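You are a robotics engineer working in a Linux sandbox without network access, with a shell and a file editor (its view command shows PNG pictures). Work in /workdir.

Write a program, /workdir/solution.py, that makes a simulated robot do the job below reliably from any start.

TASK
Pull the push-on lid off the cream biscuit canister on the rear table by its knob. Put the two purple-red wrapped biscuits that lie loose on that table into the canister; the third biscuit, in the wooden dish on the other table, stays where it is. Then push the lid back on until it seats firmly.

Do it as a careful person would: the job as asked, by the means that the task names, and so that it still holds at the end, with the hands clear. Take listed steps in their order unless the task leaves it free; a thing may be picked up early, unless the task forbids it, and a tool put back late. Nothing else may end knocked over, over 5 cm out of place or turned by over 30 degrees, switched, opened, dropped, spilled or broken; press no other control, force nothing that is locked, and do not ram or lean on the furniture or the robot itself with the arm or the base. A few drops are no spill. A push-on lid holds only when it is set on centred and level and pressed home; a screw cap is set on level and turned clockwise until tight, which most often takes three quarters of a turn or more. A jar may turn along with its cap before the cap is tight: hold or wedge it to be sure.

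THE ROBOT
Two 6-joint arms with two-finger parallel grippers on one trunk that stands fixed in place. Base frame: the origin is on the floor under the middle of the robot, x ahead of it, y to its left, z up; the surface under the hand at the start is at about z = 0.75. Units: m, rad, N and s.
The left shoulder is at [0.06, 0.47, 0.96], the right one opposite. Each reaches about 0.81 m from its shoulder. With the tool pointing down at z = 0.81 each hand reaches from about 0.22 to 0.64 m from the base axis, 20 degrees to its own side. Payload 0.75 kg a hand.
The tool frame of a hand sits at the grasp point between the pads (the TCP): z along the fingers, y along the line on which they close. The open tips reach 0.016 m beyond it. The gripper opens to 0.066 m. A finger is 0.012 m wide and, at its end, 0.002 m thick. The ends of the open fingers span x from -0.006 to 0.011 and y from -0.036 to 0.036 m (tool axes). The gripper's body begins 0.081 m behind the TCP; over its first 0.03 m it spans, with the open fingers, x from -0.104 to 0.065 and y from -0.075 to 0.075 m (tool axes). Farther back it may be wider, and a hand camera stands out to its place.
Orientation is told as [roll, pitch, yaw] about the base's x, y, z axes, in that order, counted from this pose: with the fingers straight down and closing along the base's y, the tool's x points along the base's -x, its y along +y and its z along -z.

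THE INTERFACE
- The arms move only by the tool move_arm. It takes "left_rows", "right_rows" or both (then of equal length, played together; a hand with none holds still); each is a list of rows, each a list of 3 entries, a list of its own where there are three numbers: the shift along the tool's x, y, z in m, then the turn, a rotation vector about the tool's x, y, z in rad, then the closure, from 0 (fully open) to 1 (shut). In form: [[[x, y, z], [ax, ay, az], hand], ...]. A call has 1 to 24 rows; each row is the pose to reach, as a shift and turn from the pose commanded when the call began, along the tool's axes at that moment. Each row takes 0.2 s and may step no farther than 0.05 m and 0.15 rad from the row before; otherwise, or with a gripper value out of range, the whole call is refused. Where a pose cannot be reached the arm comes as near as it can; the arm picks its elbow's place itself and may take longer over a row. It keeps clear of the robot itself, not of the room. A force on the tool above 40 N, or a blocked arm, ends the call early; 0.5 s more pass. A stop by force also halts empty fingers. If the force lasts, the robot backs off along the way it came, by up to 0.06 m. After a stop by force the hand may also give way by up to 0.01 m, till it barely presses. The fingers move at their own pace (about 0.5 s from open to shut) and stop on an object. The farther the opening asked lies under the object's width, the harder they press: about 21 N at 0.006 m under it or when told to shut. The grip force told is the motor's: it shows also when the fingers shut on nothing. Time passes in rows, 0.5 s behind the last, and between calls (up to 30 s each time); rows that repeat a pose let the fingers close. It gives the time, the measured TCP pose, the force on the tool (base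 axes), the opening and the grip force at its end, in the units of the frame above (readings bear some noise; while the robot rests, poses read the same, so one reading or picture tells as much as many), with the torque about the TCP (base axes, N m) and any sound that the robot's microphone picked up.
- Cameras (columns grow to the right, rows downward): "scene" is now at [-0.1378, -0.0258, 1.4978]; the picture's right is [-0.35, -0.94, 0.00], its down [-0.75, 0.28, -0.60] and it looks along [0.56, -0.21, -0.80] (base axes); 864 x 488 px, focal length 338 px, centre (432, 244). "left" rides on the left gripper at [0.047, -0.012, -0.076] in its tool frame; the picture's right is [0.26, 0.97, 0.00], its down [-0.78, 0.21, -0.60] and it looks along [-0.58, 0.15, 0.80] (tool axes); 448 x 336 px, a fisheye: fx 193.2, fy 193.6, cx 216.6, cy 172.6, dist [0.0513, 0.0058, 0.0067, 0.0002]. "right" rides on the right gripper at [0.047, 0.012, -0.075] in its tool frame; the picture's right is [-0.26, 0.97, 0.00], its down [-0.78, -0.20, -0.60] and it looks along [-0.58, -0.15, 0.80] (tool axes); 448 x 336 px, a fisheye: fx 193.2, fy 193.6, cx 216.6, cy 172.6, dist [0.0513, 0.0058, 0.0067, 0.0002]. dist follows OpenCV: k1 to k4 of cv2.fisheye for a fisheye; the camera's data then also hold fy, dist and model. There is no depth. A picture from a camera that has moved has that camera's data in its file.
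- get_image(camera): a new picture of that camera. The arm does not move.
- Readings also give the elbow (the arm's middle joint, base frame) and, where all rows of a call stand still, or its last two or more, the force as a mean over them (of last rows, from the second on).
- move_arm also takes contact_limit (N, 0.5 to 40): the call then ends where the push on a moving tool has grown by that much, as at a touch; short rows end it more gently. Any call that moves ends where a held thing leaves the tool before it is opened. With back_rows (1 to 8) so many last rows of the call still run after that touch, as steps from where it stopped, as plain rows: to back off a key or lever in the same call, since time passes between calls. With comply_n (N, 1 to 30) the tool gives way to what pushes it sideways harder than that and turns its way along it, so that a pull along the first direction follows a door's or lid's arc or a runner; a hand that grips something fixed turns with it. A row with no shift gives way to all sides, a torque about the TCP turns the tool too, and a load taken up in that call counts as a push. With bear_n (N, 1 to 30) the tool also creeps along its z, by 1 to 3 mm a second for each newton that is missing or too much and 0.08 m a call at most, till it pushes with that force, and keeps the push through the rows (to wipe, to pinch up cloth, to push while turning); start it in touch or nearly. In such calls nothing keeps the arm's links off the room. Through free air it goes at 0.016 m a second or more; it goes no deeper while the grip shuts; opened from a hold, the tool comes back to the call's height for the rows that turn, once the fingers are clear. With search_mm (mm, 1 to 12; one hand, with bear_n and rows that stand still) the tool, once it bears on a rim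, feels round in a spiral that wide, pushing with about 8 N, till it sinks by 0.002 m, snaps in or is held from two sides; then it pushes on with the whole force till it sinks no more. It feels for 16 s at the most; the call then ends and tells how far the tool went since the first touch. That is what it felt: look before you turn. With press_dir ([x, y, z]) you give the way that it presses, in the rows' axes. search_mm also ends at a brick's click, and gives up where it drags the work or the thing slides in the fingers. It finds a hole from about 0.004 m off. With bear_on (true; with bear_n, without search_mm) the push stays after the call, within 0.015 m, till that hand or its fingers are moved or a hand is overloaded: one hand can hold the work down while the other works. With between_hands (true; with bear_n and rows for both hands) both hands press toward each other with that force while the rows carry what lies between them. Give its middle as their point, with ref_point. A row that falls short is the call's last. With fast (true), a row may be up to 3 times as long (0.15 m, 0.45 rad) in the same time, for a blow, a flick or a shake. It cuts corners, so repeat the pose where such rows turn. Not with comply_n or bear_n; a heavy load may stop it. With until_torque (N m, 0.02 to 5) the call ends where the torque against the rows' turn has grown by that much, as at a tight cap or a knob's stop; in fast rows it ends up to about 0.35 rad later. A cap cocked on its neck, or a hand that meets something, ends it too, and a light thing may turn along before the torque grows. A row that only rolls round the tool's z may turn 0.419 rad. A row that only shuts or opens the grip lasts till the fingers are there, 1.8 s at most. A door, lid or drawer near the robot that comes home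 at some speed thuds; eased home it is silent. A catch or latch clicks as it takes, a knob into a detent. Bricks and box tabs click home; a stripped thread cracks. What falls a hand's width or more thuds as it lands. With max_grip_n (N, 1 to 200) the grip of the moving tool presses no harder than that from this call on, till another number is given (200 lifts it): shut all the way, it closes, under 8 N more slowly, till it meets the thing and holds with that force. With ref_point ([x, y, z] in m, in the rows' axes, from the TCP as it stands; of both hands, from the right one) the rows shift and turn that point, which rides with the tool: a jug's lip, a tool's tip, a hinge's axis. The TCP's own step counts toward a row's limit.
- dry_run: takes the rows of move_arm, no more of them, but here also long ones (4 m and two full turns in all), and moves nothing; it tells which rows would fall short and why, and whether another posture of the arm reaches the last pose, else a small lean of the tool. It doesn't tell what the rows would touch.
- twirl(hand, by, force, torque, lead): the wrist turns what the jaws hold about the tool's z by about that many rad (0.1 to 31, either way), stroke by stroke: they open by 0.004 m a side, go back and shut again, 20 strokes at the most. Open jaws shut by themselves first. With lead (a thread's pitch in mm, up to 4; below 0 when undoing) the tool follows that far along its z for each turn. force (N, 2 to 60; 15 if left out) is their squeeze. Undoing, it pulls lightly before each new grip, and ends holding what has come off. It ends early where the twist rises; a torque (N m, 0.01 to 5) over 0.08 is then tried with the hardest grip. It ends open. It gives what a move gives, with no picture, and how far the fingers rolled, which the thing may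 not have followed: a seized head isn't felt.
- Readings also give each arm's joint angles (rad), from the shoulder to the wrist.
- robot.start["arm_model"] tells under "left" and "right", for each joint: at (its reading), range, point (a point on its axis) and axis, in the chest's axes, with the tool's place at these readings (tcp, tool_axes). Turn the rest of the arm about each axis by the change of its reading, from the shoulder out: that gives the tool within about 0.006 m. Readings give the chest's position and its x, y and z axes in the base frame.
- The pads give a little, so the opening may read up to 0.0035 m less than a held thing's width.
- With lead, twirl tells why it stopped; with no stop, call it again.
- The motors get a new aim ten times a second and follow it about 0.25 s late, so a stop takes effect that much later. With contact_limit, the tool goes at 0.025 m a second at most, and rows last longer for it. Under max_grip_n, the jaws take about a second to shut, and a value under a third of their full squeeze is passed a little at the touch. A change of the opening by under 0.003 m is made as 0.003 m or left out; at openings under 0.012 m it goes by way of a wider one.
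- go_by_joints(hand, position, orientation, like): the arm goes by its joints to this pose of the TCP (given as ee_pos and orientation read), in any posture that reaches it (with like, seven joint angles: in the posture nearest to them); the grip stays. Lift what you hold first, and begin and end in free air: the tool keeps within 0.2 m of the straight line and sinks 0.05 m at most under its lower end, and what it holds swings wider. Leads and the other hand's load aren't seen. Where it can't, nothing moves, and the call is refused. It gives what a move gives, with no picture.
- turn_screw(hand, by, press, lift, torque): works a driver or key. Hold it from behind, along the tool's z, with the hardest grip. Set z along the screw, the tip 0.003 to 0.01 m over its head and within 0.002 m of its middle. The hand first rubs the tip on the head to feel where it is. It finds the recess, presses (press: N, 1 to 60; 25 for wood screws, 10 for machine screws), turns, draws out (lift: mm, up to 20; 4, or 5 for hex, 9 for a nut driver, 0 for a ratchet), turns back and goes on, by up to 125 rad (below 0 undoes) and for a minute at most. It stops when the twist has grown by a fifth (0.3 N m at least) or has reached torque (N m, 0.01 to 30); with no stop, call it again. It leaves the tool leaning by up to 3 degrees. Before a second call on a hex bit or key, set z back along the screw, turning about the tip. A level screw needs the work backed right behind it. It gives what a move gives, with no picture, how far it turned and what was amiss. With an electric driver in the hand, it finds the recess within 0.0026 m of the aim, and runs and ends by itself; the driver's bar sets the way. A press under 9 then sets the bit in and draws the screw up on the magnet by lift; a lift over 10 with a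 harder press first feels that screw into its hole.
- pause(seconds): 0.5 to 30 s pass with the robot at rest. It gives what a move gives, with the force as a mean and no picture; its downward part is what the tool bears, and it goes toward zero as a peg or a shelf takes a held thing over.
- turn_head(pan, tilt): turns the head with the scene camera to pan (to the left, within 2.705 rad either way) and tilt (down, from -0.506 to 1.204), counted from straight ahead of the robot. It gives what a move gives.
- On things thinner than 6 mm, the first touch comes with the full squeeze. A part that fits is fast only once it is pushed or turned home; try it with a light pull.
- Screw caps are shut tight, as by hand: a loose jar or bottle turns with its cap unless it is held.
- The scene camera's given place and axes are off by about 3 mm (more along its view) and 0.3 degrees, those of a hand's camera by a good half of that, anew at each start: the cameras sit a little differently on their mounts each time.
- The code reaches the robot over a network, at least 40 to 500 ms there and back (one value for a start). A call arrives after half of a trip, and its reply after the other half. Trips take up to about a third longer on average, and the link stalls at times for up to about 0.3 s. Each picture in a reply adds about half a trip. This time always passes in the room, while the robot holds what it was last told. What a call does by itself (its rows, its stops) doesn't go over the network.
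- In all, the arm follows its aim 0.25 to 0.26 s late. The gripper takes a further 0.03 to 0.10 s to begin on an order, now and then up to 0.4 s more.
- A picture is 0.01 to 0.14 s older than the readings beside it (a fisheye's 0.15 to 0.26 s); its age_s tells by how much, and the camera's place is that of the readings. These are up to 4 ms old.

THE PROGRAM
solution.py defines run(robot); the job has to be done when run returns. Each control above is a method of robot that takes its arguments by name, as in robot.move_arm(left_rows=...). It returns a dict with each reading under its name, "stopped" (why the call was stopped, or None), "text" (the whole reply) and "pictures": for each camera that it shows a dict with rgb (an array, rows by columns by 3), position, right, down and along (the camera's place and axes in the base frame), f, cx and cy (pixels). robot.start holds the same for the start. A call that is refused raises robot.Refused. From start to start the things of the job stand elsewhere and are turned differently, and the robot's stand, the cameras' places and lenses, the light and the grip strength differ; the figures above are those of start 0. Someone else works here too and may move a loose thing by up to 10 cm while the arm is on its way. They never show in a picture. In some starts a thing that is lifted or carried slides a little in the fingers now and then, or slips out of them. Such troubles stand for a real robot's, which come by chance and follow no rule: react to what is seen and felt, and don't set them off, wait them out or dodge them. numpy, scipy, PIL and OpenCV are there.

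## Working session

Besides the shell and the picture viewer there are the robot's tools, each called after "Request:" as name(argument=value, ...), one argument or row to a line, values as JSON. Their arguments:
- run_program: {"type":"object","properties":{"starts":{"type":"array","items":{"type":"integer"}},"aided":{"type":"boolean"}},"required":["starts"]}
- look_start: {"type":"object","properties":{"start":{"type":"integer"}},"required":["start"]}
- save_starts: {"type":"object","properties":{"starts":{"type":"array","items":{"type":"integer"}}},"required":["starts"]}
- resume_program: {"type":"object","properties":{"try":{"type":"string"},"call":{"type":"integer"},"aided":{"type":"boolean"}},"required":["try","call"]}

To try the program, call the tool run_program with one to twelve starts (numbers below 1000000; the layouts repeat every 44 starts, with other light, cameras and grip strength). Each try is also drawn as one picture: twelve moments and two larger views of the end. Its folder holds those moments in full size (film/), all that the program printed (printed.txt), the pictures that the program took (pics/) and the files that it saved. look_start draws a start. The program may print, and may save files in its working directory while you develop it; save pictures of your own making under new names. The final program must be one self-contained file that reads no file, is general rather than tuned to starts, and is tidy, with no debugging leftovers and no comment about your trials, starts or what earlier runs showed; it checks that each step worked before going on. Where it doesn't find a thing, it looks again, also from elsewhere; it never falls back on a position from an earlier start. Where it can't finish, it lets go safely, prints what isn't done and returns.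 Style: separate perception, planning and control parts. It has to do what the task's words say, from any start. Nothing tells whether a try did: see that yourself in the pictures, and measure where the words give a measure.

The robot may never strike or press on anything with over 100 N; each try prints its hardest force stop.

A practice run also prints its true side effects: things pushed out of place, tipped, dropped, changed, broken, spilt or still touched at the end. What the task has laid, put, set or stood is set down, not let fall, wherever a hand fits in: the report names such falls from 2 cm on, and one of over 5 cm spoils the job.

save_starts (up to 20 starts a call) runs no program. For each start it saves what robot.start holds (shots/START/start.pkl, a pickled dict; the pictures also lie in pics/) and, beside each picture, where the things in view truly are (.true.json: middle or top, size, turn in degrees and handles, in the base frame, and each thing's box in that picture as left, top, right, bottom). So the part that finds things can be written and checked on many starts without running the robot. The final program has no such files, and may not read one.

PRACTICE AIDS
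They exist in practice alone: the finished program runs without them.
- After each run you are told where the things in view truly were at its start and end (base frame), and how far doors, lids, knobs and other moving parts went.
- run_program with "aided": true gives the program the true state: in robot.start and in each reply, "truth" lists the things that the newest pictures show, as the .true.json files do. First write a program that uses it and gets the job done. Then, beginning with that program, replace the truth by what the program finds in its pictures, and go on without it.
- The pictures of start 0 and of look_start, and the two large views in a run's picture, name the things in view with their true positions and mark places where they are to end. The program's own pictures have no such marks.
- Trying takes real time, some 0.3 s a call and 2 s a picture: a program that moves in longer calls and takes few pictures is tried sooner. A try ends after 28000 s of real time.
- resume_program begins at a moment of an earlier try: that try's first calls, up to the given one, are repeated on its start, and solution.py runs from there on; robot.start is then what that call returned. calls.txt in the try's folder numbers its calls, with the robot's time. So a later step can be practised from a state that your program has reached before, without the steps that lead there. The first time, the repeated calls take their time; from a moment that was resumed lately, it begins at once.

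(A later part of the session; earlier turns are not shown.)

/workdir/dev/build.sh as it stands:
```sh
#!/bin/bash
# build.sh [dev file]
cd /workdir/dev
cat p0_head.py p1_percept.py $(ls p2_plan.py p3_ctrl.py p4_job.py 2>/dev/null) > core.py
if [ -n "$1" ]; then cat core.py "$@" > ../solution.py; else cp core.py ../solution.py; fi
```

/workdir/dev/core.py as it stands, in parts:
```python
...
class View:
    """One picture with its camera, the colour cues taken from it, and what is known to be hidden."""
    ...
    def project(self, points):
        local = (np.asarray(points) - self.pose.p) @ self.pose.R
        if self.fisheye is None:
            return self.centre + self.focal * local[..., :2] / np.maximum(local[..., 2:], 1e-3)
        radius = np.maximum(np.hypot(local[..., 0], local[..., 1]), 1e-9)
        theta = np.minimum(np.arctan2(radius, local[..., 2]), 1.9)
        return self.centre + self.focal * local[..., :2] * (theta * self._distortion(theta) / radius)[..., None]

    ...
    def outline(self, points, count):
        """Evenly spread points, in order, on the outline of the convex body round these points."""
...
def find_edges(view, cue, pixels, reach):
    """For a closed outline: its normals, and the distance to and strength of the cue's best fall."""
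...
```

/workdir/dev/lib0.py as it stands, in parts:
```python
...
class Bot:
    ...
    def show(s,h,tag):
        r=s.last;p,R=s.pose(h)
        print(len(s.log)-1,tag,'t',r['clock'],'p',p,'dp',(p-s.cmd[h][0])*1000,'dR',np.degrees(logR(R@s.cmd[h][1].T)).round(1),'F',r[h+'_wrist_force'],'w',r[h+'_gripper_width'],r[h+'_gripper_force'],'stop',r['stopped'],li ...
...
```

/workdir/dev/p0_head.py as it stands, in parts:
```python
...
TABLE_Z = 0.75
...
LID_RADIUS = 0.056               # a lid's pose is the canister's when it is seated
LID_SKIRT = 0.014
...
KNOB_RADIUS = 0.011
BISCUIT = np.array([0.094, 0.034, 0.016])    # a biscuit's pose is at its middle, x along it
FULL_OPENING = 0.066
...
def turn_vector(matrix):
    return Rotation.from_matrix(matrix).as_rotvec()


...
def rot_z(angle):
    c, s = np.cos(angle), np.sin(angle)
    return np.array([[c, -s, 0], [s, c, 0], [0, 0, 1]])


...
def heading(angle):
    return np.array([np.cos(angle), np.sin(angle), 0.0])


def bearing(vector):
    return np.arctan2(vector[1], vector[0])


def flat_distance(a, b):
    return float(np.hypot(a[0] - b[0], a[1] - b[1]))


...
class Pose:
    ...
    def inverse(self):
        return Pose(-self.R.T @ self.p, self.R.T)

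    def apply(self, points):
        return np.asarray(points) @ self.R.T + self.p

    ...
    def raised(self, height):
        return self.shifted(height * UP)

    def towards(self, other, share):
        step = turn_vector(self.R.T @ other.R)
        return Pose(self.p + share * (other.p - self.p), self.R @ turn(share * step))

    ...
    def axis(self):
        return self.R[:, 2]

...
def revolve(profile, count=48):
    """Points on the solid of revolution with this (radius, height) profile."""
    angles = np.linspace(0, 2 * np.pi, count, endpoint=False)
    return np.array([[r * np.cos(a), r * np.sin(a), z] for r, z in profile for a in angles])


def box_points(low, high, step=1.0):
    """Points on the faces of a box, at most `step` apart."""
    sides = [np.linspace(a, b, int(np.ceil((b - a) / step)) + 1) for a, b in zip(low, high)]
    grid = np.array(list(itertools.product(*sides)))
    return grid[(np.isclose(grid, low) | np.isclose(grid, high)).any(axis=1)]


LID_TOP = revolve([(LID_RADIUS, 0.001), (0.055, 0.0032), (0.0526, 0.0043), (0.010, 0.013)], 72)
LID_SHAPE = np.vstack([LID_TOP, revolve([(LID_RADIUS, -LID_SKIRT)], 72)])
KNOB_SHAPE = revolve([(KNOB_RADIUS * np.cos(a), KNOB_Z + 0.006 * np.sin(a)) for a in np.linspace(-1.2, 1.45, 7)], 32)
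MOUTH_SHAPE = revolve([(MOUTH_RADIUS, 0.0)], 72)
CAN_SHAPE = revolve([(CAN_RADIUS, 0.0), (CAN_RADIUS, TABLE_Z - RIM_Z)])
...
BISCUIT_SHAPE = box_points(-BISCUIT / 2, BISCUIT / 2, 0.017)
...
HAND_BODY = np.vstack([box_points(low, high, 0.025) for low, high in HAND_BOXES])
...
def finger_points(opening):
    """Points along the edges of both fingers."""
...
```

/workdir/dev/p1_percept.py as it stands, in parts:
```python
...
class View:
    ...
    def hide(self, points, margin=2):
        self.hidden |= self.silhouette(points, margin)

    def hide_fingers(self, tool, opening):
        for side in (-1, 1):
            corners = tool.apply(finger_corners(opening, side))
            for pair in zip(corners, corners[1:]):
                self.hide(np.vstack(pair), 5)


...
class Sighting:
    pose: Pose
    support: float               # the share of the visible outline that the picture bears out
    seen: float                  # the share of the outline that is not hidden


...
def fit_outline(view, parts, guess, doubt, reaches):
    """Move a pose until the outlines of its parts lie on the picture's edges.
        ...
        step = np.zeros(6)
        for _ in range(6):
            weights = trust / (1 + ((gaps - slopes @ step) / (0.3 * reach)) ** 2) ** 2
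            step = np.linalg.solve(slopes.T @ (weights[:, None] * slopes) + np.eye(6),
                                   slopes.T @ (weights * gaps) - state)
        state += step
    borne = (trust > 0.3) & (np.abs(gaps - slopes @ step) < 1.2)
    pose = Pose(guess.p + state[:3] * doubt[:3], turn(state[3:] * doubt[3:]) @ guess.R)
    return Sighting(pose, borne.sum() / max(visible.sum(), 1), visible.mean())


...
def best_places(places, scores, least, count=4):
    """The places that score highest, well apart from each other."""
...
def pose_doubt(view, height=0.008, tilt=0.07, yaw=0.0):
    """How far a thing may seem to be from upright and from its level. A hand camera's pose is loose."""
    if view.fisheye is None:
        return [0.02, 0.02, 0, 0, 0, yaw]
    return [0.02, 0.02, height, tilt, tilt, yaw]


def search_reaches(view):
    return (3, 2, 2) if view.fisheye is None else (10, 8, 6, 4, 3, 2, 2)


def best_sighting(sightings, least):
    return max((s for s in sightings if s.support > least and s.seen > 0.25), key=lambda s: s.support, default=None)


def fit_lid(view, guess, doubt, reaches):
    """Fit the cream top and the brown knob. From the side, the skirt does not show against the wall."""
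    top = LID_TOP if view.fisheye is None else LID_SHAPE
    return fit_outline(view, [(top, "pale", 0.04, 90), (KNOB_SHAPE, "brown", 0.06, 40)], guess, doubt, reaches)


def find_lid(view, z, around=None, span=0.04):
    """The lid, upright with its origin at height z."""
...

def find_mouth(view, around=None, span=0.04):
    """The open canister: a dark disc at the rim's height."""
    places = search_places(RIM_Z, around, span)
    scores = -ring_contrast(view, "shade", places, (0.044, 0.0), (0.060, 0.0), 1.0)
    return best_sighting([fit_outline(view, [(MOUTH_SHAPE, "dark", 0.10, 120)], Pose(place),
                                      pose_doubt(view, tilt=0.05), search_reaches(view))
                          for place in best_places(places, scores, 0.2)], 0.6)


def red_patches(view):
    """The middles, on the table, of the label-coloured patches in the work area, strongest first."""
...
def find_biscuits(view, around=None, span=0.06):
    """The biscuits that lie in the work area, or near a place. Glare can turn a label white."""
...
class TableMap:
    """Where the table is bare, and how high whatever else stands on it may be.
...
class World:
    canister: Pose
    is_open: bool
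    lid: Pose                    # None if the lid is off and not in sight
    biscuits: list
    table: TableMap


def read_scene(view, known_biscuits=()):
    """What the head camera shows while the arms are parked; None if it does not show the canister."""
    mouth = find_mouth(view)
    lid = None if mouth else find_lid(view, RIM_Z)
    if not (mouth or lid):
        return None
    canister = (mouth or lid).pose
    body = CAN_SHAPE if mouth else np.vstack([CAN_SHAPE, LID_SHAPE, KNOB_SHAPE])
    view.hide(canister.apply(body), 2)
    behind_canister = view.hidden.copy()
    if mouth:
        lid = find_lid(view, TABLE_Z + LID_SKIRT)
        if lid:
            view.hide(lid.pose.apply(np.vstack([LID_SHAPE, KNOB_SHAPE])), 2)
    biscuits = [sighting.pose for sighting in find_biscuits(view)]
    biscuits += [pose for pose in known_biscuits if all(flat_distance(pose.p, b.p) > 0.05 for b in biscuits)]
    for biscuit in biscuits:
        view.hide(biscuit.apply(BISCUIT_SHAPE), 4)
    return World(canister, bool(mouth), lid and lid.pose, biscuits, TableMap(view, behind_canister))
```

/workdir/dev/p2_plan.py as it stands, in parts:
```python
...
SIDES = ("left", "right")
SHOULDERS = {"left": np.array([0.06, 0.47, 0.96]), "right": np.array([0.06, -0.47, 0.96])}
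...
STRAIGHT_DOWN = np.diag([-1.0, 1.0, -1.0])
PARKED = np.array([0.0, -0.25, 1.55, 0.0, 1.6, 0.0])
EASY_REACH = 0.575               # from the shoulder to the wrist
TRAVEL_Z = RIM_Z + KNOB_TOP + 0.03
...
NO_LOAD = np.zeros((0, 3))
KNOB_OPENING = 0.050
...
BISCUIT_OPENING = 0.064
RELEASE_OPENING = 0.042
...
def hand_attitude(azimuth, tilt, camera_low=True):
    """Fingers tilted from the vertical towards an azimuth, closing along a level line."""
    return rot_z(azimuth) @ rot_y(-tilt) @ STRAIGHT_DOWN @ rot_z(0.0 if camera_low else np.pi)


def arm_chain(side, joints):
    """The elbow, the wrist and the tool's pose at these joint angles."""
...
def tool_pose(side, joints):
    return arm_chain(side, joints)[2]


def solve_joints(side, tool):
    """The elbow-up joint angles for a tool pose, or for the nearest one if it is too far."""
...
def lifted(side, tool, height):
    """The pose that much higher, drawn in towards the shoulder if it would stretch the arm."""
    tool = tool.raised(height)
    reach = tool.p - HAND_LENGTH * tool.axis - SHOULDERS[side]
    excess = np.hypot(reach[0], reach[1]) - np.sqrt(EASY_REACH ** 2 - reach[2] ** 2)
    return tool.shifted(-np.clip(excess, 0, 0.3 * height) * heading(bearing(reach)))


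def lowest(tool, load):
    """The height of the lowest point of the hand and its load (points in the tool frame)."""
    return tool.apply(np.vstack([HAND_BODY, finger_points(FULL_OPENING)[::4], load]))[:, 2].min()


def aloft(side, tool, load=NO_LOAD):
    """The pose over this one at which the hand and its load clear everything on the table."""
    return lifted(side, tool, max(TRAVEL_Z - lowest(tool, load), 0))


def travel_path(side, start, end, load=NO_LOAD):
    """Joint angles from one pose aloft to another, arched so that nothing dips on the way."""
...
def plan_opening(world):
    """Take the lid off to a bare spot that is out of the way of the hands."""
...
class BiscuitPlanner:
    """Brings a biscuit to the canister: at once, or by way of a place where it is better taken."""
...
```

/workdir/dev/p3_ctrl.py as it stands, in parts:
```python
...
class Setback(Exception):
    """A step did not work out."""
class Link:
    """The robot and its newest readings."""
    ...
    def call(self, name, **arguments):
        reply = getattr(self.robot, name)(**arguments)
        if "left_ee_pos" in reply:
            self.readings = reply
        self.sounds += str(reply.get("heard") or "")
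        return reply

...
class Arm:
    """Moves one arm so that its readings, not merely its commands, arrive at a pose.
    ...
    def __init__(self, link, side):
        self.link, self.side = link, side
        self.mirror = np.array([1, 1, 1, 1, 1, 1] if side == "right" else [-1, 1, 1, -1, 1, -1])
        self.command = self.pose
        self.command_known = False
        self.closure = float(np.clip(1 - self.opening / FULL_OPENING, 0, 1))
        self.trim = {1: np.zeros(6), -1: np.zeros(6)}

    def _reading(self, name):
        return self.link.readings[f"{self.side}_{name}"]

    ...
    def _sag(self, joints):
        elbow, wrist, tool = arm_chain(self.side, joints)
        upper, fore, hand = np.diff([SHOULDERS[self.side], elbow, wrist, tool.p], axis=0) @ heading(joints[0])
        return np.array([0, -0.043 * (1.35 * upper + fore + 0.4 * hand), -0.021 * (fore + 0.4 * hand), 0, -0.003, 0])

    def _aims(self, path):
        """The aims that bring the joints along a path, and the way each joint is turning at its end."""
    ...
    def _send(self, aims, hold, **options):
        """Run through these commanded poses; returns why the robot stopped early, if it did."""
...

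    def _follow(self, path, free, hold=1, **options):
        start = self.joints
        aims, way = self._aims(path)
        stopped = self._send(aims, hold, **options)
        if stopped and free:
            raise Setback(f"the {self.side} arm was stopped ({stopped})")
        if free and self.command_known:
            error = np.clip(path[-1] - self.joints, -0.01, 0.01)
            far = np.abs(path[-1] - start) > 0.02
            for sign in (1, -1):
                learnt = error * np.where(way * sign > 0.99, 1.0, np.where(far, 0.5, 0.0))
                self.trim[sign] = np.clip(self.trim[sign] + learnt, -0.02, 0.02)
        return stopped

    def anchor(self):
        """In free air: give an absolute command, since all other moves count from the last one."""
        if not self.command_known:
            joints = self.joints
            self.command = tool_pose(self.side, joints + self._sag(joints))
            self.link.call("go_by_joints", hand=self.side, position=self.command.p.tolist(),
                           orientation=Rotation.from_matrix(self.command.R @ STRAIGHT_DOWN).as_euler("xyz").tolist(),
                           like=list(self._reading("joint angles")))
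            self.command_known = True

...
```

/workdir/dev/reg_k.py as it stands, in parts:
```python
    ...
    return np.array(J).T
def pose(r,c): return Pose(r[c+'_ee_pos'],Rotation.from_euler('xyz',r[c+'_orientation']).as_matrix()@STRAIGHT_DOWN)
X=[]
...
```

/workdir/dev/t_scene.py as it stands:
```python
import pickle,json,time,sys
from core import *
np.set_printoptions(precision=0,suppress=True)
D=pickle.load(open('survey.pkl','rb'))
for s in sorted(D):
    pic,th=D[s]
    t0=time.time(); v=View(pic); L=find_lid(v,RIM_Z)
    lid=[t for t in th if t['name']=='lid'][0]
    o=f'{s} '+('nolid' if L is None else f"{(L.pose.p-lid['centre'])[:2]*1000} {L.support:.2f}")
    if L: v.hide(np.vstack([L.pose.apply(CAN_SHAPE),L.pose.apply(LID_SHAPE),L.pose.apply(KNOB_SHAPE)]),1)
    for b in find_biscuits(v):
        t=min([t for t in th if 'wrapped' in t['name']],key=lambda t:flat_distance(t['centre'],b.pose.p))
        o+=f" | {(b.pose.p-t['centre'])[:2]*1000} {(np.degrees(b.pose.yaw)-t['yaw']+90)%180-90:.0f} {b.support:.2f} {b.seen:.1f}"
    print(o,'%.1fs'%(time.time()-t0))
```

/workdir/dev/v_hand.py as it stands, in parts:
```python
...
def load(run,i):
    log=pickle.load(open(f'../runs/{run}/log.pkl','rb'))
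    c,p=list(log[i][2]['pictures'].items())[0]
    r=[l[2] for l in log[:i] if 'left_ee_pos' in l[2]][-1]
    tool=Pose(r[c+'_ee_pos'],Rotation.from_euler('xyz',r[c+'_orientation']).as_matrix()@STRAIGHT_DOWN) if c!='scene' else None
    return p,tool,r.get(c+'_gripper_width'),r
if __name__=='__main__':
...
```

```bash
cd /workdir/dev
python - <<'E'
s=open('p0_head.py').read()
a=s.index('LID_TOP = '); b=s.index('KNOB_SHAPE')
s=s[:a]+'''LID_TOP = revolve([(0.054, 0.003), (0.010, 0.013)], 72)
LID_SHAPE = np.vstack([LID_TOP, revolve([(LID_RADIUS, -LID_SKIRT), (LID_RADIUS, 0.001), (0.0526, 0.0043)], 72)])
'''+s[b:]
s=s.replace('''MOUTH_SHAPE =''','''WHOLE_LID = np.vstack([LID_SHAPE, KNOB_SHAPE])
MOUTH_SHAPE =''')
open('p0_head.py','w').write(s)
s=open('p1_percept.py').read()
s=s.replace('''    return Sighting(pose, borne.sum() / max(visible.sum(), 1), visible.mean())''','''    cuts = np.cumsum([part[3] for part in parts])[:-1]
    supports = [b.sum() / v.sum() for b, v in zip(np.split(borne, cuts), np.split(visible, cuts)) if v.mean() > 0.2]
    return Sighting(pose, min(supports, default=0.0), visible.mean())''')
s=s.replace("the share of the visible outline that the picture bears out","the share of the visible outline that is borne out, in its worst part")
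s=s.replace('''np.vstack([CAN_SHAPE, LID_SHAPE, KNOB_SHAPE])''','np.vstack([CAN_SHAPE, WHOLE_LID])').replace('np.vstack([LID_SHAPE, KNOB_SHAPE])','WHOLE_LID')
s=s.replace('''    biscuits += [pose for pose in known_biscuits if all(flat_distance(pose.p, b.p) > 0.05 for b in biscuits)]
    for biscuit in biscuits:
        view.hide(biscuit.apply(BISCUIT_SHAPE), 4)
    return World(canister, bool(mouth), lid and lid.pose, biscuits, TableMap(view, behind_canister))''','''    for biscuit in biscuits:
        view.hide(biscuit.apply(BISCUIT_SHAPE), 4)
    hints = red_patches(view)
    for biscuit in known_biscuits:
        if all(flat_distance(biscuit.p, other.p) > 0.05 for other in biscuits):
            biscuits.append(biscuit)
            view.hide(biscuit.apply(BISCUIT_SHAPE), 10)
    return World(canister, bool(mouth), lid and lid.pose, biscuits, hints, TableMap(view, behind_canister))''')
s=s.replace('''    biscuits: list
''','''    biscuits: list
    hints: list                  # places with the label's colour that did not fit a biscuit
''')
s=s.replace('''def find_mouth(view, around=None, span=0.04):''','''def fit_mouth(view, guess):
    return fit_outline(view, [(MOUTH_SHAPE, "dark", 0.10, 120)], guess, pose_doubt(view, tilt=0.05), search_reaches(view))


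def find_mouth(view, around=None, span=0.04):''')
s=s.replace('''    return best_sighting([fit_outline(view, [(MOUTH_SHAPE, "dark", 0.10, 120)], Pose(place),
                                      pose_doubt(view, tilt=0.05), search_reaches(view))
                          for place in best_places(places, scores, 0.2)], 0.6)''','''    return best_sighting([fit_mouth(view, Pose(place)) for place in best_places(places, scores, 0.2)], 0.65)''')
open('p1_percept.py','w').write(s)

s=open('p3_ctrl.py').read()
a=s.index('    def anchor')
s=s[:a]+'''    def _anchor(self):
        """In free air: give an absolute command, since all other moves count from the last one."""
        if not self.command_known or self._reading("joint angles")[5] < 0:
            joints = self.joints
            self.command = tool_pose(self.side, joints + self._sag(joints))
            self.link.call("go_by_joints", hand=self.side, position=self.command.p.tolist(),
                           orientation=Rotation.from_matrix(self.command.R @ STRAIGHT_DOWN).as_euler("xyz").tolist(),
                           like=np.insert(joints * self.mirror, 2, 0.0).tolist())
            self.command_known = True

    def move(self, *targets, speed=0.12, free=True, **options):
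        """Go along straight lines through these poses. Unless `free`, the hand may touch things."""
        path = []
        for start, end in zip((self.pose,) + targets, targets):
            turning = np.linalg.norm(turn_vector(start.R.T @ end.R))
            count = int(max(np.linalg.norm(end.p - start.p) / (0.2 * speed), turning / speed)) + 1
            path += [solve_joints(self.side, start.towards(end, k / count)) for k in range(1, count + 1)]
        if path[-1][2] < STRETCHED:
            raise Setback(f"a pose is out of the {self.side} arm's reach")
        return self._follow(path, free, **options)

    def settle(self, target, tolerance=0.0015, speed=0.12):
        """Go straight to a pose in free air and work off what error is left."""
        for _ in range(4):
            self.move(target, speed=speed)
            if np.linalg.norm(self.pose.p - target.p) < tolerance:
                break

    def relax(self):
        """Stop pushing on whatever the hand touches."""
        joints = self.joints
        self._send([tool_pose(self.side, joints + self._sag(joints) + (self.trim[1] + self.trim[-1]) / 2)], hold=1)

    def lower(self, start, depth, step=0.004):
        """Go down from a pose in small steps until something holds the hand up; tells whether it did."""
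        for sunk in np.arange(step, depth + step / 2, step):
            if self.move(start.raised(-sunk), speed=0.03, free=False) or self.pose.p[2] > start.p[2] - sunk + 0.0035:
                self.relax()
                return True
        return False

    def rise(self):
        """Go up until the hand and its load are clear of everything on the table."""
        height = TRAVEL_Z - lowest(self.pose, self.load)
        if height > 0.02:
            self.move(lifted(self.side, self.pose, min(height, 0.09)), aloft(self.side, self.pose, self.load))

    def _travel(self, joints):
        self.rise()
        self._anchor()
        if np.abs(joints - self.joints).max() > 0.03:
            self._follow(travel_path(self.side, self.joints, joints, self.load), free=True)

    def go_over(self, tool):
        self._travel(solve_joints(self.side, aloft(self.side, tool, self.load)))

    def park(self):
        self._travel(PARKED)

    def set_opening(self, opening, force=200):
        self.closure = float(np.clip(1 - opening / FULL_OPENING, 0, 1))
        self._send([self.command], hold=2, max_grip_n=force)

    def grip(self, load, width, force=200):
        """Shut the fingers on a thing of this width; `load` is its shape in the tool frame."""
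        self.set_opening(0.0, force)
        self.load, self.load_width = load, width
        self.check_grip()

    def check_grip(self):
        if not -0.006 < self.opening - self.load_width < 0.012:
            raise Setback(f"the {self.side} hand does not hold what it should")

    def release(self, opening):
        self.set_opening(opening)
        self.load, self.load_width = NO_LOAD, None

    def look(self):
        view = self.link.look(self.side)
        view.hide_fingers(self.pose, self.opening)
        return view

    def hide_in(self, view):
        """Mark the arm, the hand and the load as hidden in the head camera's view."""
        elbow, wrist, tool = arm_chain(self.side, self.joints)
        for ends in ((SHOULDERS[self.side], elbow), (elbow, wrist)):
            view.hide(np.vstack([end + box_points([-0.05] * 3, [0.05] * 3) for end in ends]))
        for part in filter(len, (HAND_BODY, finger_points(FULL_OPENING), self.load)):
            view.hide(tool.apply(part), 6)


'''
s=s.replace('''        self.trim = {1:''','''        self.load, self.load_width = NO_LOAD, None
        self.trim = {1:''').replace("def _follow(self, path, free, hold=1,","def _follow(self, path, free, hold=2,")
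open('p3_ctrl.py','w').write(s)
s=open('p2_plan.py').read()
s=s.replace('''EASY_REACH =''','''STRETCHED = 0.3                  # the least elbow angle that can still be steered
EASY_REACH =''')
s=s.rstrip('\n')+'''


def lookout(world, place):
    """A hand and a pose, high over the table, from which its camera looks at this place."""
    side = min(SIDES, key=lambda side: flat_distance(place, SHOULDERS[side]))
    azimuth = bearing(place - SHOULDERS[side])
    distance = np.clip(flat_distance(place, SHOULDERS[side]) - 0.02, 0.3, 0.55)
    spot = SHOULDERS[side] + distance * heading(azimuth)
    return side, Pose([spot[0], spot[1], TRAVEL_Z + 0.03], hand_attitude(azimuth, 0.1))


'''
open('p2_plan.py','w').write(s)
E
cat > p4_job.py <<'E'
# ======================================================================================
# The job
# ======================================================================================

BISCUIT_COUNT = 2
BISCUIT_GRIP_N = 10


class Job:
    """Looks at the table, takes the step that is due, and looks again."""

    def __init__(self, robot):
        self.link = Link(robot)
        self.arms = {side: Arm(self.link, side) for side in SIDES}
        self.world = None
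        self.found_biscuits = []         # those that only a hand camera has shown
        self.stowed = 0
        self.seated = False

    # ---- looking ----

    def survey(self):
        for arm in self.arms.values():
            arm.park()
        for pan, tilt in ((0.0, 0.95), (0.25, 0.85), (-0.25, 1.05)):
            if np.abs(np.subtract(self.link.readings["head pan, tilt"], (pan, tilt))).max() > 0.02:
                self.link.call("turn_head", pan=pan, tilt=tilt)
                self.link.call("pause", seconds=0.5)
            self.world = read_scene(self.link.look("scene"), self.found_biscuits)
            if self.world:
                return
        raise Setback("the canister is not in sight")

    def search_biscuit(self):
        """Look over the table with the hand cameras, first where the head camera sees badly."""
        canister = self.world.canister.p
        places = self.world.hints[:3] + [canister + [0.15, 0, 0]]
        places += [np.array([x, y, TABLE_Z]) for y in (0.3, 0.1, -0.1, -0.3) for x in (0.35, 0.6)]
        for place in places:
            side, pose = lookout(self.world, place)
            self.take(side).go_over(pose)
            self.arms[side].settle(pose, tolerance=0.01)
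            view = self.arms[side].look()
            view.hide(self.world.canister.apply(CAN_SHAPE))
            self.found_biscuits = [sighting.pose for sighting in find_biscuits(view, place, 0.2)][:1]
            if self.found_biscuits:
                return
        raise Setback("a biscuit is not in sight")

    def check_canister(self):
        """Make sure with the head camera, as far as the arm lets it see, that the canister has stayed."""
        view = self.link.look("scene")
        for arm in self.arms.values():
            arm.hide_in(view)
        known = self.world.canister
        sighting = fit_mouth(view, known)
        if sighting.seen > 0.3 and (sighting.support < 0.5 or flat_distance(sighting.pose.p, known.p) > 0.004):
            raise Setback("the canister has moved")

    def home_in(self, arm, thing, grip, heights, find):
        """Come down over a thing and find it anew at each height, as the arm's own readings have it."""
        for height in heights:
            arm.settle(lifted(arm.side, thing @ grip, height))
            view = arm.look()
            if len(arm.load):
                view.hide(arm.pose.apply(arm.load), 6)
            sighting = find(view, thing)
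            if sighting is None or flat_distance(sighting.pose.p, thing.p) > 0.035:
                raise Setback("a thing is not where it was seen")
            thing = sighting.pose
        return thing

    # ---- handling ----

    def take(self, side):
        """The arm on this side, with the other one out of its way."""
        for other in self.arms.values():
            if other.side != side:
                other.park()
        return self.arms[side]

    def pick_lid(self, grasp):
        """Grip the knob and return the lid's pose in the tool frame."""
        arm, lid = self.take(grasp.side), self.world.lid
        arm.set_opening(KNOB_OPENING)
        arm.go_over(lid @ grasp.grip)
        lid = self.home_in(arm, lid, grasp.grip, (0.07, 0.025),
                           lambda view, near: find_lid(view, near.p[2], near.p))
        target = lid @ grasp.grip
        arm.settle(target.raised(0.004), speed=0.04)
        arm.move(target, speed=0.02, free=False)
        held = arm.pose.inverse() @ lid
        arm.grip(held.apply(WHOLE_LID), 2 * KNOB_RADIUS)
        return held

    def put_down(self, arm, tool, opening):
        arm.go_over(tool)
        arm.check_grip()
        arm.move(lifted(arm.side, tool, 0.09), tool.raised(0.024))
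        arm.lower(tool.raised(0.024), 0.05)
        arm.release(opening)
        arm.rise()

    def open_canister(self):
        move = plan_opening(self.world)
        if move is None:
            raise Setback("no way was found to take the lid off")
        self.pick_lid(move.fetch)
        arm = self.arms[move.fetch.side]
        start = arm.pose
        self.link.sounds = ""
        arm.move(start.raised(0.02), speed=0.015, free=False)
        arm.move(start.raised(0.04), speed=0.04, free=False)
        arm.check_grip()
        self.put_down(arm, Pose(move.place) @ move.leave.grip, KNOB_OPENING)

    def pick_biscuit(self, biscuit, grasp):
        def find(view, near):
            for sighting in find_biscuits(view, near.p):
                turned = (sighting.pose.yaw - near.yaw + np.pi / 2) % np.pi - np.pi / 2
                if abs(turned) < 0.3:
                    ends_swapped = sighting.pose.R[:, 0] @ near.R[:, 0] < 0
                    return Sighting(sighting.pose @ Pose([0, 0, 0], rot_z(np.pi * ends_swapped)), 1, 1)
            return None

        arm = self.take(grasp.side)
        arm.set_opening(BISCUIT_OPENING)
        arm.go_over(biscuit @ grasp.grip)
        self.check_canister()
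        self.found_biscuits = []
        biscuit = self.home_in(arm, biscuit, grasp.grip, (0.10, 0.035), find)
        target = biscuit @ grasp.grip
        arm.settle(target.raised(0.018), speed=0.05)
        arm.move(target, speed=0.025, free=False)
        if arm.pose.p[2] > target.p[2] + 0.002:
            arm.relax()
        arm.grip(grasp.grip.inverse().apply(BISCUIT_SHAPE), BISCUIT[1], BISCUIT_GRIP_N)
        arm.move(arm.pose.raised(0.03), speed=0.05, free=False)
        arm.check_grip()
        return arm

    def insert(self, arm, grip):
        """Hang the held biscuit into the canister and let it go."""
        arm.go_over(self.world.canister @ grip)
        arm.check_grip()
        mouth = self.home_in(arm, self.world.canister, grip, (0.125, 0.05),
                             lambda view, near: find_mouth(view, near.p))
        target = Pose(mouth.p) @ grip
        arm.settle(target.raised(0.04), speed=0.05)
        arm.lower(target.raised(0.04), 0.04, step=0.01)
        arm.check_grip()
        arm.release(RELEASE_OPENING)
        self.stowed += 1
        self.link.call("pause", seconds=0.5)
        arm.move(arm.pose.raised(0.05), speed=0.05, free=False)
        arm.rise()

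    def move_biscuit(self):
        planner = BiscuitPlanner(self.world)
        for plan in (planner.direct, planner.relay):
            moves = [(plan(biscuit), biscuit) for biscuit in self.world.biscuits]
            moves = [(move, biscuit) for move, biscuit in moves if move]
            if moves:
                move, biscuit = min(moves, key=lambda pair: pair[0].cost)
                break
        else:
            raise Setback("no way was found to take a biscuit")
        arm = self.pick_biscuit(biscuit, move.fetch)
        if move.insertion:
            self.insert(arm, move.insertion.grip)
        else:
            self.put_down(arm, move.place @ move.fetch.grip, BISCUIT_OPENING)


E
cat > dwrap.py <<'E'
# ---------------- development wrapper ----------------
import pickle, time, traceback
np.set_printoptions(precision=4, suppress=True, linewidth=170)
class Logged:
    def __init__(s, robot):
        s._r = robot; s.start = robot.start; s.Refused = robot.Refused; s.log = [('start', {}, robot.start)]; s.last = robot.start
    def __getattr__(s, name):
        def f(**k):
            r = getattr(s._r, name)(**k)
            s.log.append((name, k, r))
            if 'left_ee_pos' in r: s.last = r
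            if r.get('stopped') or r.get('heard'): note(name, 'stopped:', r.get('stopped'), 'heard:', r.get('heard'))
            return r
        return f
    def save(s):
        pickle.dump(s.log, open('log.pkl', 'wb'))
        pickle.dump(LAGS, open('lags.pkl', 'wb'))
        open('notes.txt', 'w').write('\n'.join(NOTES) + '\n')
LAGS = []; NOTES = []; ROBOT = None
def note(*a): NOTES.append(f'{len(ROBOT.log) - 1:3d} ' + ' '.join(map(str, a)))
def mm(v): return np.round(np.asarray(v) * 1000, 1)
def truth(name):
    return [t for t in ROBOT.last.get('truth', []) if t['name'] == name]
def tstate():
    return ' '.join(f"{t['name'][:3]}{t['centre']}t{t['tilt']}" for n in ('biscuit canister', 'lid', 'wrapped biscuit') for t in truth(n) if t['centre'][0] < .9)
_follow0 = Arm._follow
def _follow1(self, path, free, **o):
    st = self.joints; aims, way = self._aims(path)
    r = _follow0(self, path, free, **o)
    if self.command_known:
        LAGS.append(dict(i=len(ROBOT.log) - 1, side=self.side, free=free, start=st, target=path[-1], cmd=solve_joints(self.side, self.command), meas=self.joints, way=way, n=len(path),
                         wrench=np.r_[self._reading('wrist_force'), self._reading('ft_torque')], err=self.pose.p - tool_pose(self.side, path[-1]).p))
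    return r
Arm._follow = _follow1
def spy(owner, name, show=None):
    f = getattr(owner, name) if owner else globals()[name]
    def g(*a, **k):
        if not show: note('>', name, tstate())
        r = f(*a, **k)
        if show: note(name, show(r, *a))
        return r
    setattr(owner, name, g) if owner else globals().__setitem__(name, g)
def sg(s): return 'None' if s is None else f'{s.pose.p} tilt{np.degrees(s.pose.axis[:2]).round(1)} yaw{np.degrees(s.pose.yaw):.0f} sup{s.support:.2f} seen{s.seen:.2f}'
spy(None, 'find_lid', lambda r, v, *a: ('S ' if v.fisheye is None else 'H ') + sg(r))
spy(None, 'find_mouth', lambda r, v, *a: ('S ' if v.fisheye is None else 'H ') + sg(r))
spy(None, 'find_biscuits', lambda r, v, *a: ('S ' if v.fisheye is None else 'H ') + ' | '.join(map(sg, r)))
spy(Arm, 'lower', lambda r, s, st, *a: f'{r} sunk {mm(st.p - s.pose.p)} {tstate()}')
spy(Arm, 'check_grip', lambda r, s: f'{s.opening}')
for n in ('open_canister', 'pick_biscuit', 'insert', 'put_down', 'search_biscuit', 'close_canister', 'survey'):
    if hasattr(Job, n): spy(Job, n)
_init0 = Setback.__init__
def _init1(self, *a): note('SETBACK', *a); _init0(self, *a)
Setback.__init__ = _init1
main = globals().get('run')
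def run(robot):
    global ROBOT
    ROBOT = robot = Logged(robot)
    try:
        main(robot)
    except Exception:
        print(traceback.format_exc()[-900:])
    finally:
        robot.save()
E
cat > d_fill.py <<'E'
def main(robot):
    job = Job(robot)
    job.survey(); job.open_canister()
    for _ in range(6):
        job.survey()
        if job.stowed == 2: break
        job.move_biscuit() if job.world.biscuits else job.search_biscuit()
E
./build.sh dwrap.py d_fill.py; python t_scene.py | cut -d'|' -f1 | paste - - - - - - - -
```

```text
0 [-3. -5.] 0.99 	1 [-5. -1.] 0.81 	2 [-5.  1.] 0.81 	3 [ 7. -1.] 0.88 	4 [-3.  2.] 0.88 	5 [12. -1.] 0.88 	6 [-3.  2.] 0.88 	7 [ 4. -2.] 0.95 
8 [4. 1.] 0.89 	9 [-3.  4.] 0.88 	10 [2. 5.] 0.80 	11 [-5. -6.] 0.89 	12 [ 4. -2.] 0.88 	13 [-6. -0.] 0.77 	14 [6. 0.] 0.88 	15 [-1.  3.] 0.87 
16 [ 3. -1.] 0.90 	17 [-2.  3.] 0.85 	18 [-3. -4.] 0.90 	19 [ 8. -0.] 0.88 	20 [-5.  6.] 0.90 	21 [-3.  1.] 0.93 	22 [2. 2.] 0.84 	23 [4. 3.] 0.93 
24 [ 2. -0.] 0.88 	25 [ 9. -1.] 0.90 	26 [-3.  0.] 0.83 	27 [-1.  7.] 0.95 	28 [8. 5.] 0.95 	29 [-1.  0.] 0.68 	30 [-3. -0.] 0.90 	31 [ 9. -1.] 0.87 
```

Request:
run_program(
  starts=[0],
  aided=true,
)

```text
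start 0: the program ran to its end; ended at 26 s after 17 calls; force stops 0; side effects: none; picture: runs/016_start0/film.png
truly, at the start (base frame, m): biscuit canister middle [0.333, 0.039, 0.817], turned 61.0 degrees; wrapped biscuit middle [0.313, -0.195, 0.758], turned -47.0 degrees; wrapped biscuit middle [0.356, 0.191, 0.758], turned -179.0 degrees; lid middle [0.333, 0.039, 0.893], turned 61.0 degrees; coffee cup middle [0.453, -0.133, 0.783], turned -55.0 degrees; saucer middle [0.446, -0.123, 0.76], turned 90.0 degrees; glasses case lid middle [0.438, -0.278, 0.779], turned to -0.0 degrees (shut 0.0, open 95.0); glasses case middle [0.438, -0.278, 0.759], turned 114.0 degrees
truly, at the end (base frame, m): biscuit canister middle [0.333, 0.039, 0.817], turned 61.0 degrees; wrapped biscuit middle [0.313, -0.195, 0.758], turned -47.0 degrees; wrapped biscuit middle [0.356, 0.191, 0.758], turned -179.0 degrees; lid middle [0.333, 0.039, 0.893], turned 61.0 degrees; coffee cup middle [0.453, -0.133, 0.783], turned -55.0 degrees; saucer middle [0.446, -0.123, 0.76], turned 90.0 degrees; glasses case lid middle [0.438, -0.278, 0.779], turned to -0.0 degrees (shut 0.0, open 95.0); glasses case middle [0.438, -0.278, 0.759], turned 114.0 degrees; plastic wrapping film middle [0.458, 0.48, 0.754], its own corners [[0.62, 0.426, 0.758], [0.542, 0.629, 0.754], [0.304, 0.524, 0.762], [0.375, 0.371, 0.782]], 90% lying open
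truly, parts that move: glasses case lid turns from 0 (shut) to 95 (open) degrees: -0 at the start, -0 to -0 on the way, -0 at the end
Traceback (most recent call last):
  File "solution.py", line 1291, in run
    main(robot)
    ~~~~^^^^^^^
  File "solution.py", line 1298, in main
    job.survey(); job.open_canister()
                  ~~~~~~~~~~~~~~~~~^^
  File "solution.py", line 1271, in g
    r = f(*a, **k)
  File "solution.py", line 1166, in open_canister
    self.pick_lid(move.fetch)
    ~~~~~~~~~~~~~^^^^^^^^^^^^
  File "solution.py", line 1145, in pick_lid
    lid = self.home_in(arm, lid, grasp.grip, (0.07, 0.025),
  File "solution.py", line 1127, in home_in
    raise Setback("a thing is not where it was seen")
<run_path>.Setback: a thing is not where it was seen
```

```bash
cd /workdir/dev; wc -l p?_*.py | tail -6; cat ../runs/016_start0/notes.txt
cat > show.py <<'E'
import pickle,sys,numpy as np,cv2,glob
def logof(run):
    return pickle.load(open(glob.glob(f'/workdir/runs/{run}*/log.pkl')[0] if '_' not in run else f'/workdir/runs/{run}/log.pkl','rb'))
if __name__=='__main__':
    ims=[]
    for a in sys.argv[1:]:
        run,ids=a.split(':'); log=logof(run)
        if ids=='h': ids=[i for i,l in enumerate(log) if l[0]=='get_image' and l[1]['camera']!='scene']
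        elif ids=='s': ids=[i for i,l in enumerate(log) if l[0]=='get_image' and l[1]['camera']=='scene']
        else: ids=map(int,ids.split(','))
        for i in ids:
            c,p=list(log[i][2]['pictures'].items())[0]; im=p['rgb'][:,:,::-1]
            if c=='scene': im=im[50:386,208:656]
            im=im.copy(); cv2.putText(im,f'{run}:{i}',(5,20),0,.6,(0,255,0),2); ims.append(im)
    n=min(4,len(ims))
    while len(ims)%n: ims.append(ims[0]*0)
    cv2.imwrite('/workdir/pics/sheet.png',np.vstack([np.hstack(ims[i:i+n]) for i in range(0,len(ims),n)]))
E
python show.py 016:h
```

```text
  170 p0_head.py
  369 p1_percept.py
  315 p2_plan.py
  204 p3_ctrl.py
  174 p4_job.py
 1232 total
  0 > survey bis[0.333, 0.039, 0.817]t0 lid[0.333, 0.039, 0.893]t0 wra[0.313, -0.195, 0.758]t0 wra[0.356, 0.191, 0.758]t0
  7 find_mouth S None
  7 find_lid S [0.3295 0.0344 0.885 ] tilt[0. 0.] yaw0 sup0.99 seen1.00
  7 find_biscuits S [ 0.3115 -0.2002  0.758 ] tilt[0. 0.] yaw132 sup1.00 seen1.00 | [0.3542 0.1855 0.758 ] tilt[0. 0.] yaw1 sup0.96 seen1.00
  7 > open_canister bis[0.333, 0.039, 0.817]t0 wra[0.313, -0.195, 0.758]t0 wra[0.356, 0.191, 0.758]t0
 13 find_lid H [0.3286 0.044  0.8903] tilt[ 0.9 -3.1] yaw0 sup0.93 seen0.89
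 17 find_lid H None
 17 SETBACK a thing is not where it was seen
```

View /workdir/pics/sheet.png

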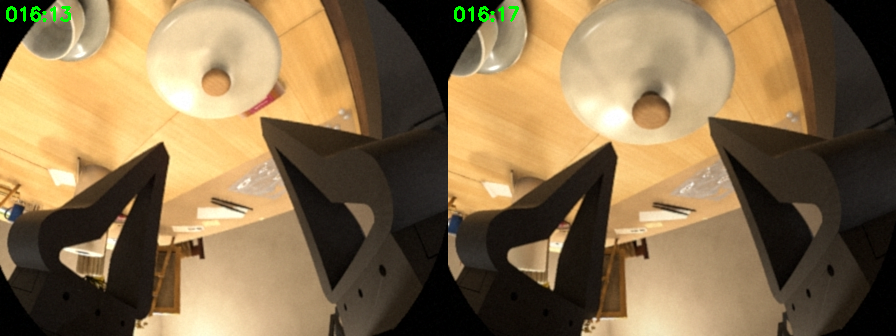

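```bash
cd /workdir/dev
cat > dbg.py <<'E'
import sys,core
from core import *
from show import logof
np.set_printoptions(precision=4,suppress=True,linewidth=150)
def load(run,i,log=None):
    log=log or logof(run)
    c,p=list(log[i][2]['pictures'].items())[0]
    r=[l[2] for l in log[:i] if 'left_ee_pos' in l[2]][-1]; v=View(p); tool=None
    if c!='scene':
        tool=Pose(r[c+'_ee_pos'],Rotation.from_euler('xyz',r[c+'_orientation']).as_matrix()@STRAIGHT_DOWN); v.hide_fingers(tool,r[c+'_gripper_width'])
    return v,tool,r
FITS=[]
_f=core.fit_outline
def fo(view,parts,*a):
    s=_f(view,parts,*a); FITS.append((view,parts,s)); return s
core.fit_outline=fo
def draw(fit,k=2,cue=False):
    v,parts,s=fit
    im=v.rgb[:,:,::-1].astype(np.uint8) if not cue else cv2.cvtColor(np.clip((v.cues[cue]-np.percentile(v.cues[cue],5))*400,0,255).astype(np.uint8),cv2.COLOR_GRAY2BGR)
    im=cv2.resize(im,None,fx=k,fy=k,interpolation=cv2.INTER_CUBIC)
    for sh,c,least,n in parts:
        px=v.project(v.outline(s.pose.apply(sh),n)); nn,g,st,vis=find_edges(v,c,px,2)
        for u,gg,ss,vv in zip(px,g,st,vis):
            col=(128,128,128) if not vv else (0,0,255) if ss<.8*least else (0,255,255) if abs(gg)>1.2 else (255,0,0)
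            cv2.circle(im,(int((u[0]+.5)*k),int((u[1]+.5)*k)),2 if k>1 else 1,col,-1)
    cs,_=cv2.findContours(cv2.resize(v.hidden,None,fx=k,fy=k),cv2.RETR_LIST,cv2.CHAIN_APPROX_NONE); cv2.drawContours(im,cs,-1,(0,255,0),1)
    cv2.putText(im,f'{s.support:.2f}',(5,20),0,.6,(0,255,0),2)
    return im
def out(ims,n=2):
    while len(ims)%n: ims.append(ims[0]*0)
    cv2.imwrite('/workdir/pics/sheet.png',np.vstack([np.hstack(ims[i:i+n]) for i in range(0,len(ims),n)]))
E
python - <<'E'
from dbg import *
v,t,r=load('016',17); print(find_lid(v,.8903,[.3286,.044]),[(f[2].pose.p,f[2].support) for f in FITS])
out([draw(FITS[0])[:340],draw(FITS[0],cue='brown')[:340]])
E
```

```text
Sighting(pose=<core.Pose object at 0x7f81e70fb200>, support=np.float64(0.775), seen=np.float64(0.8153846153846154)) [(array([0.3306, 0.042 , 0.8915]), np.float64(0.775)), (array([0.3142, 0.0234, 0.8921]), np.float64(0.06896551724137931)), (array([0.3272, 0.0598, 0.881 ]), np.float64(0.125))]
```

View /workdir/pics/sheet.png

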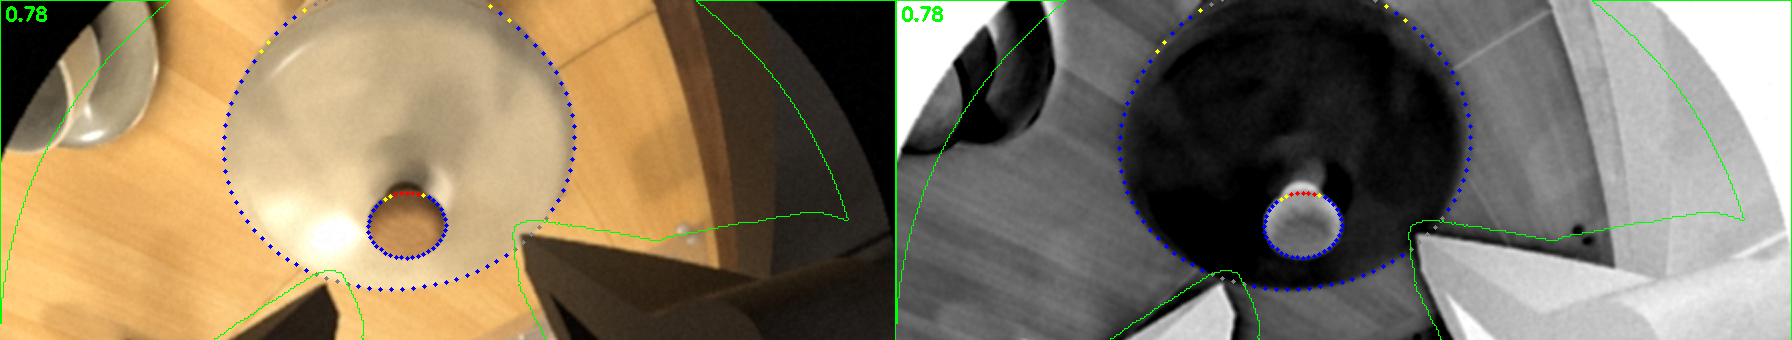

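```bash
cd /workdir/dev
cat > t_lidmc.py <<'E'
from dbg import *
rng=np.random.default_rng(0)
cases=[('016',13,[.3286,.044,.8903]),('016',17,[.3306,.042,.8915]),('004_start0',13,[.3294,.029,.8944]),('004_start0',7,[.3332,.0293,.88]),('005_start0',24,[.3313,.0327,.9382]),('004_start0',3,[.337,.026,.881])]
for run,i,p in cases:
    v,t,r=load(run,i); R=[]; bad=[]
    for k in range(30):
        g=np.array(p)+rng.normal(size=3)*[.008,.008,.007]; FITS.clear()
        s=find_lid(v,g[2],g)
        if s: R.append(np.r_[s.pose.p*1000,np.degrees(s.pose.axis[:2]),s.support])
        else: bad.append((((g-p)*1000).round().tolist(),[round(float(f[2].support),2) for f in FITS]))
    R=np.array(R); print(run,i,len(R),R.mean(0).round(1),R.std(0).round(2),bad[:3])
E
python t_lidmc.py
```

```text
016 13 30 [328.5  44.  890.3   0.9  -3.1   0.9] [0.01 0.01 0.03 0.01 0.01 0.01] []
016 17 19 [330.6  42.  891.6   1.3  -2.3   0.8] [0.04 0.05 0.1  0.15 0.13 0.03] [([-2.0, 13.0, -3.0], [0.57]), ([1.0, -5.0, -9.0], [0.57, 0.05]), ([-11.0, -1.0, -5.0], [0.57, 0.07])]
004_start0 13 6 [329.   28.6 895.4  -3.1   1.6   0.7] [0.29 0.33 0.17 0.26 0.37 0.06] [([-2.0, -8.0, 4.0], [0.5, 0.23, 0.06]), ([-2.0, -3.0, 4.0], [0.5, 0.25, 0.05]), ([-4.0, 11.0, 2.0], [0.5, 0.23])]
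004_start0 7 30 [334.   29.  878.9  -3.4   1.3   0.9] [0.   0.   0.02 0.01 0.   0.  ] []
005_start0 24 2 [356.3  -8.3 932.8   3.6  -4.    0.7] [0.04 0.06 0.05 0.02 0.01 0.  ] [([-11.0, 16.0, 7.0], [0.56, 0.09, 0.12]), ([1.0, -5.0, -5.0], [0.56, 0.15]), ([6.0, 3.0, -3.0], [0.56, 0.11])]
004_start0 3 30 [337.7  25.6 880.5  -3.4   1.2   0.9] [0.01 0.   0.05 0.01 0.   0.  ] []
```

```bash
cd /workdir/dev
python - <<'E'
from dbg import *
ims=[]
for run,i,p in [('016',17,[.3316,.037,.8825]),('004_start0',13,[.3274,.026,.8984]),('005_start0',24,[.3323,.0277,.9332])]:
    v,t,r=load(run,i); FITS.clear(); find_lid(v,p[2],p); f=FITS[0]; c=(v.project(f[2].pose.apply([0,0,.024]))*4).astype(int)
    for cue in (False,'brown'): ims.append(draw(f,4,cue)[c[1]-150:c[1]+150,c[0]-150:c[0]+150])
out(ims,6)
E
```

```text
(no output)
```

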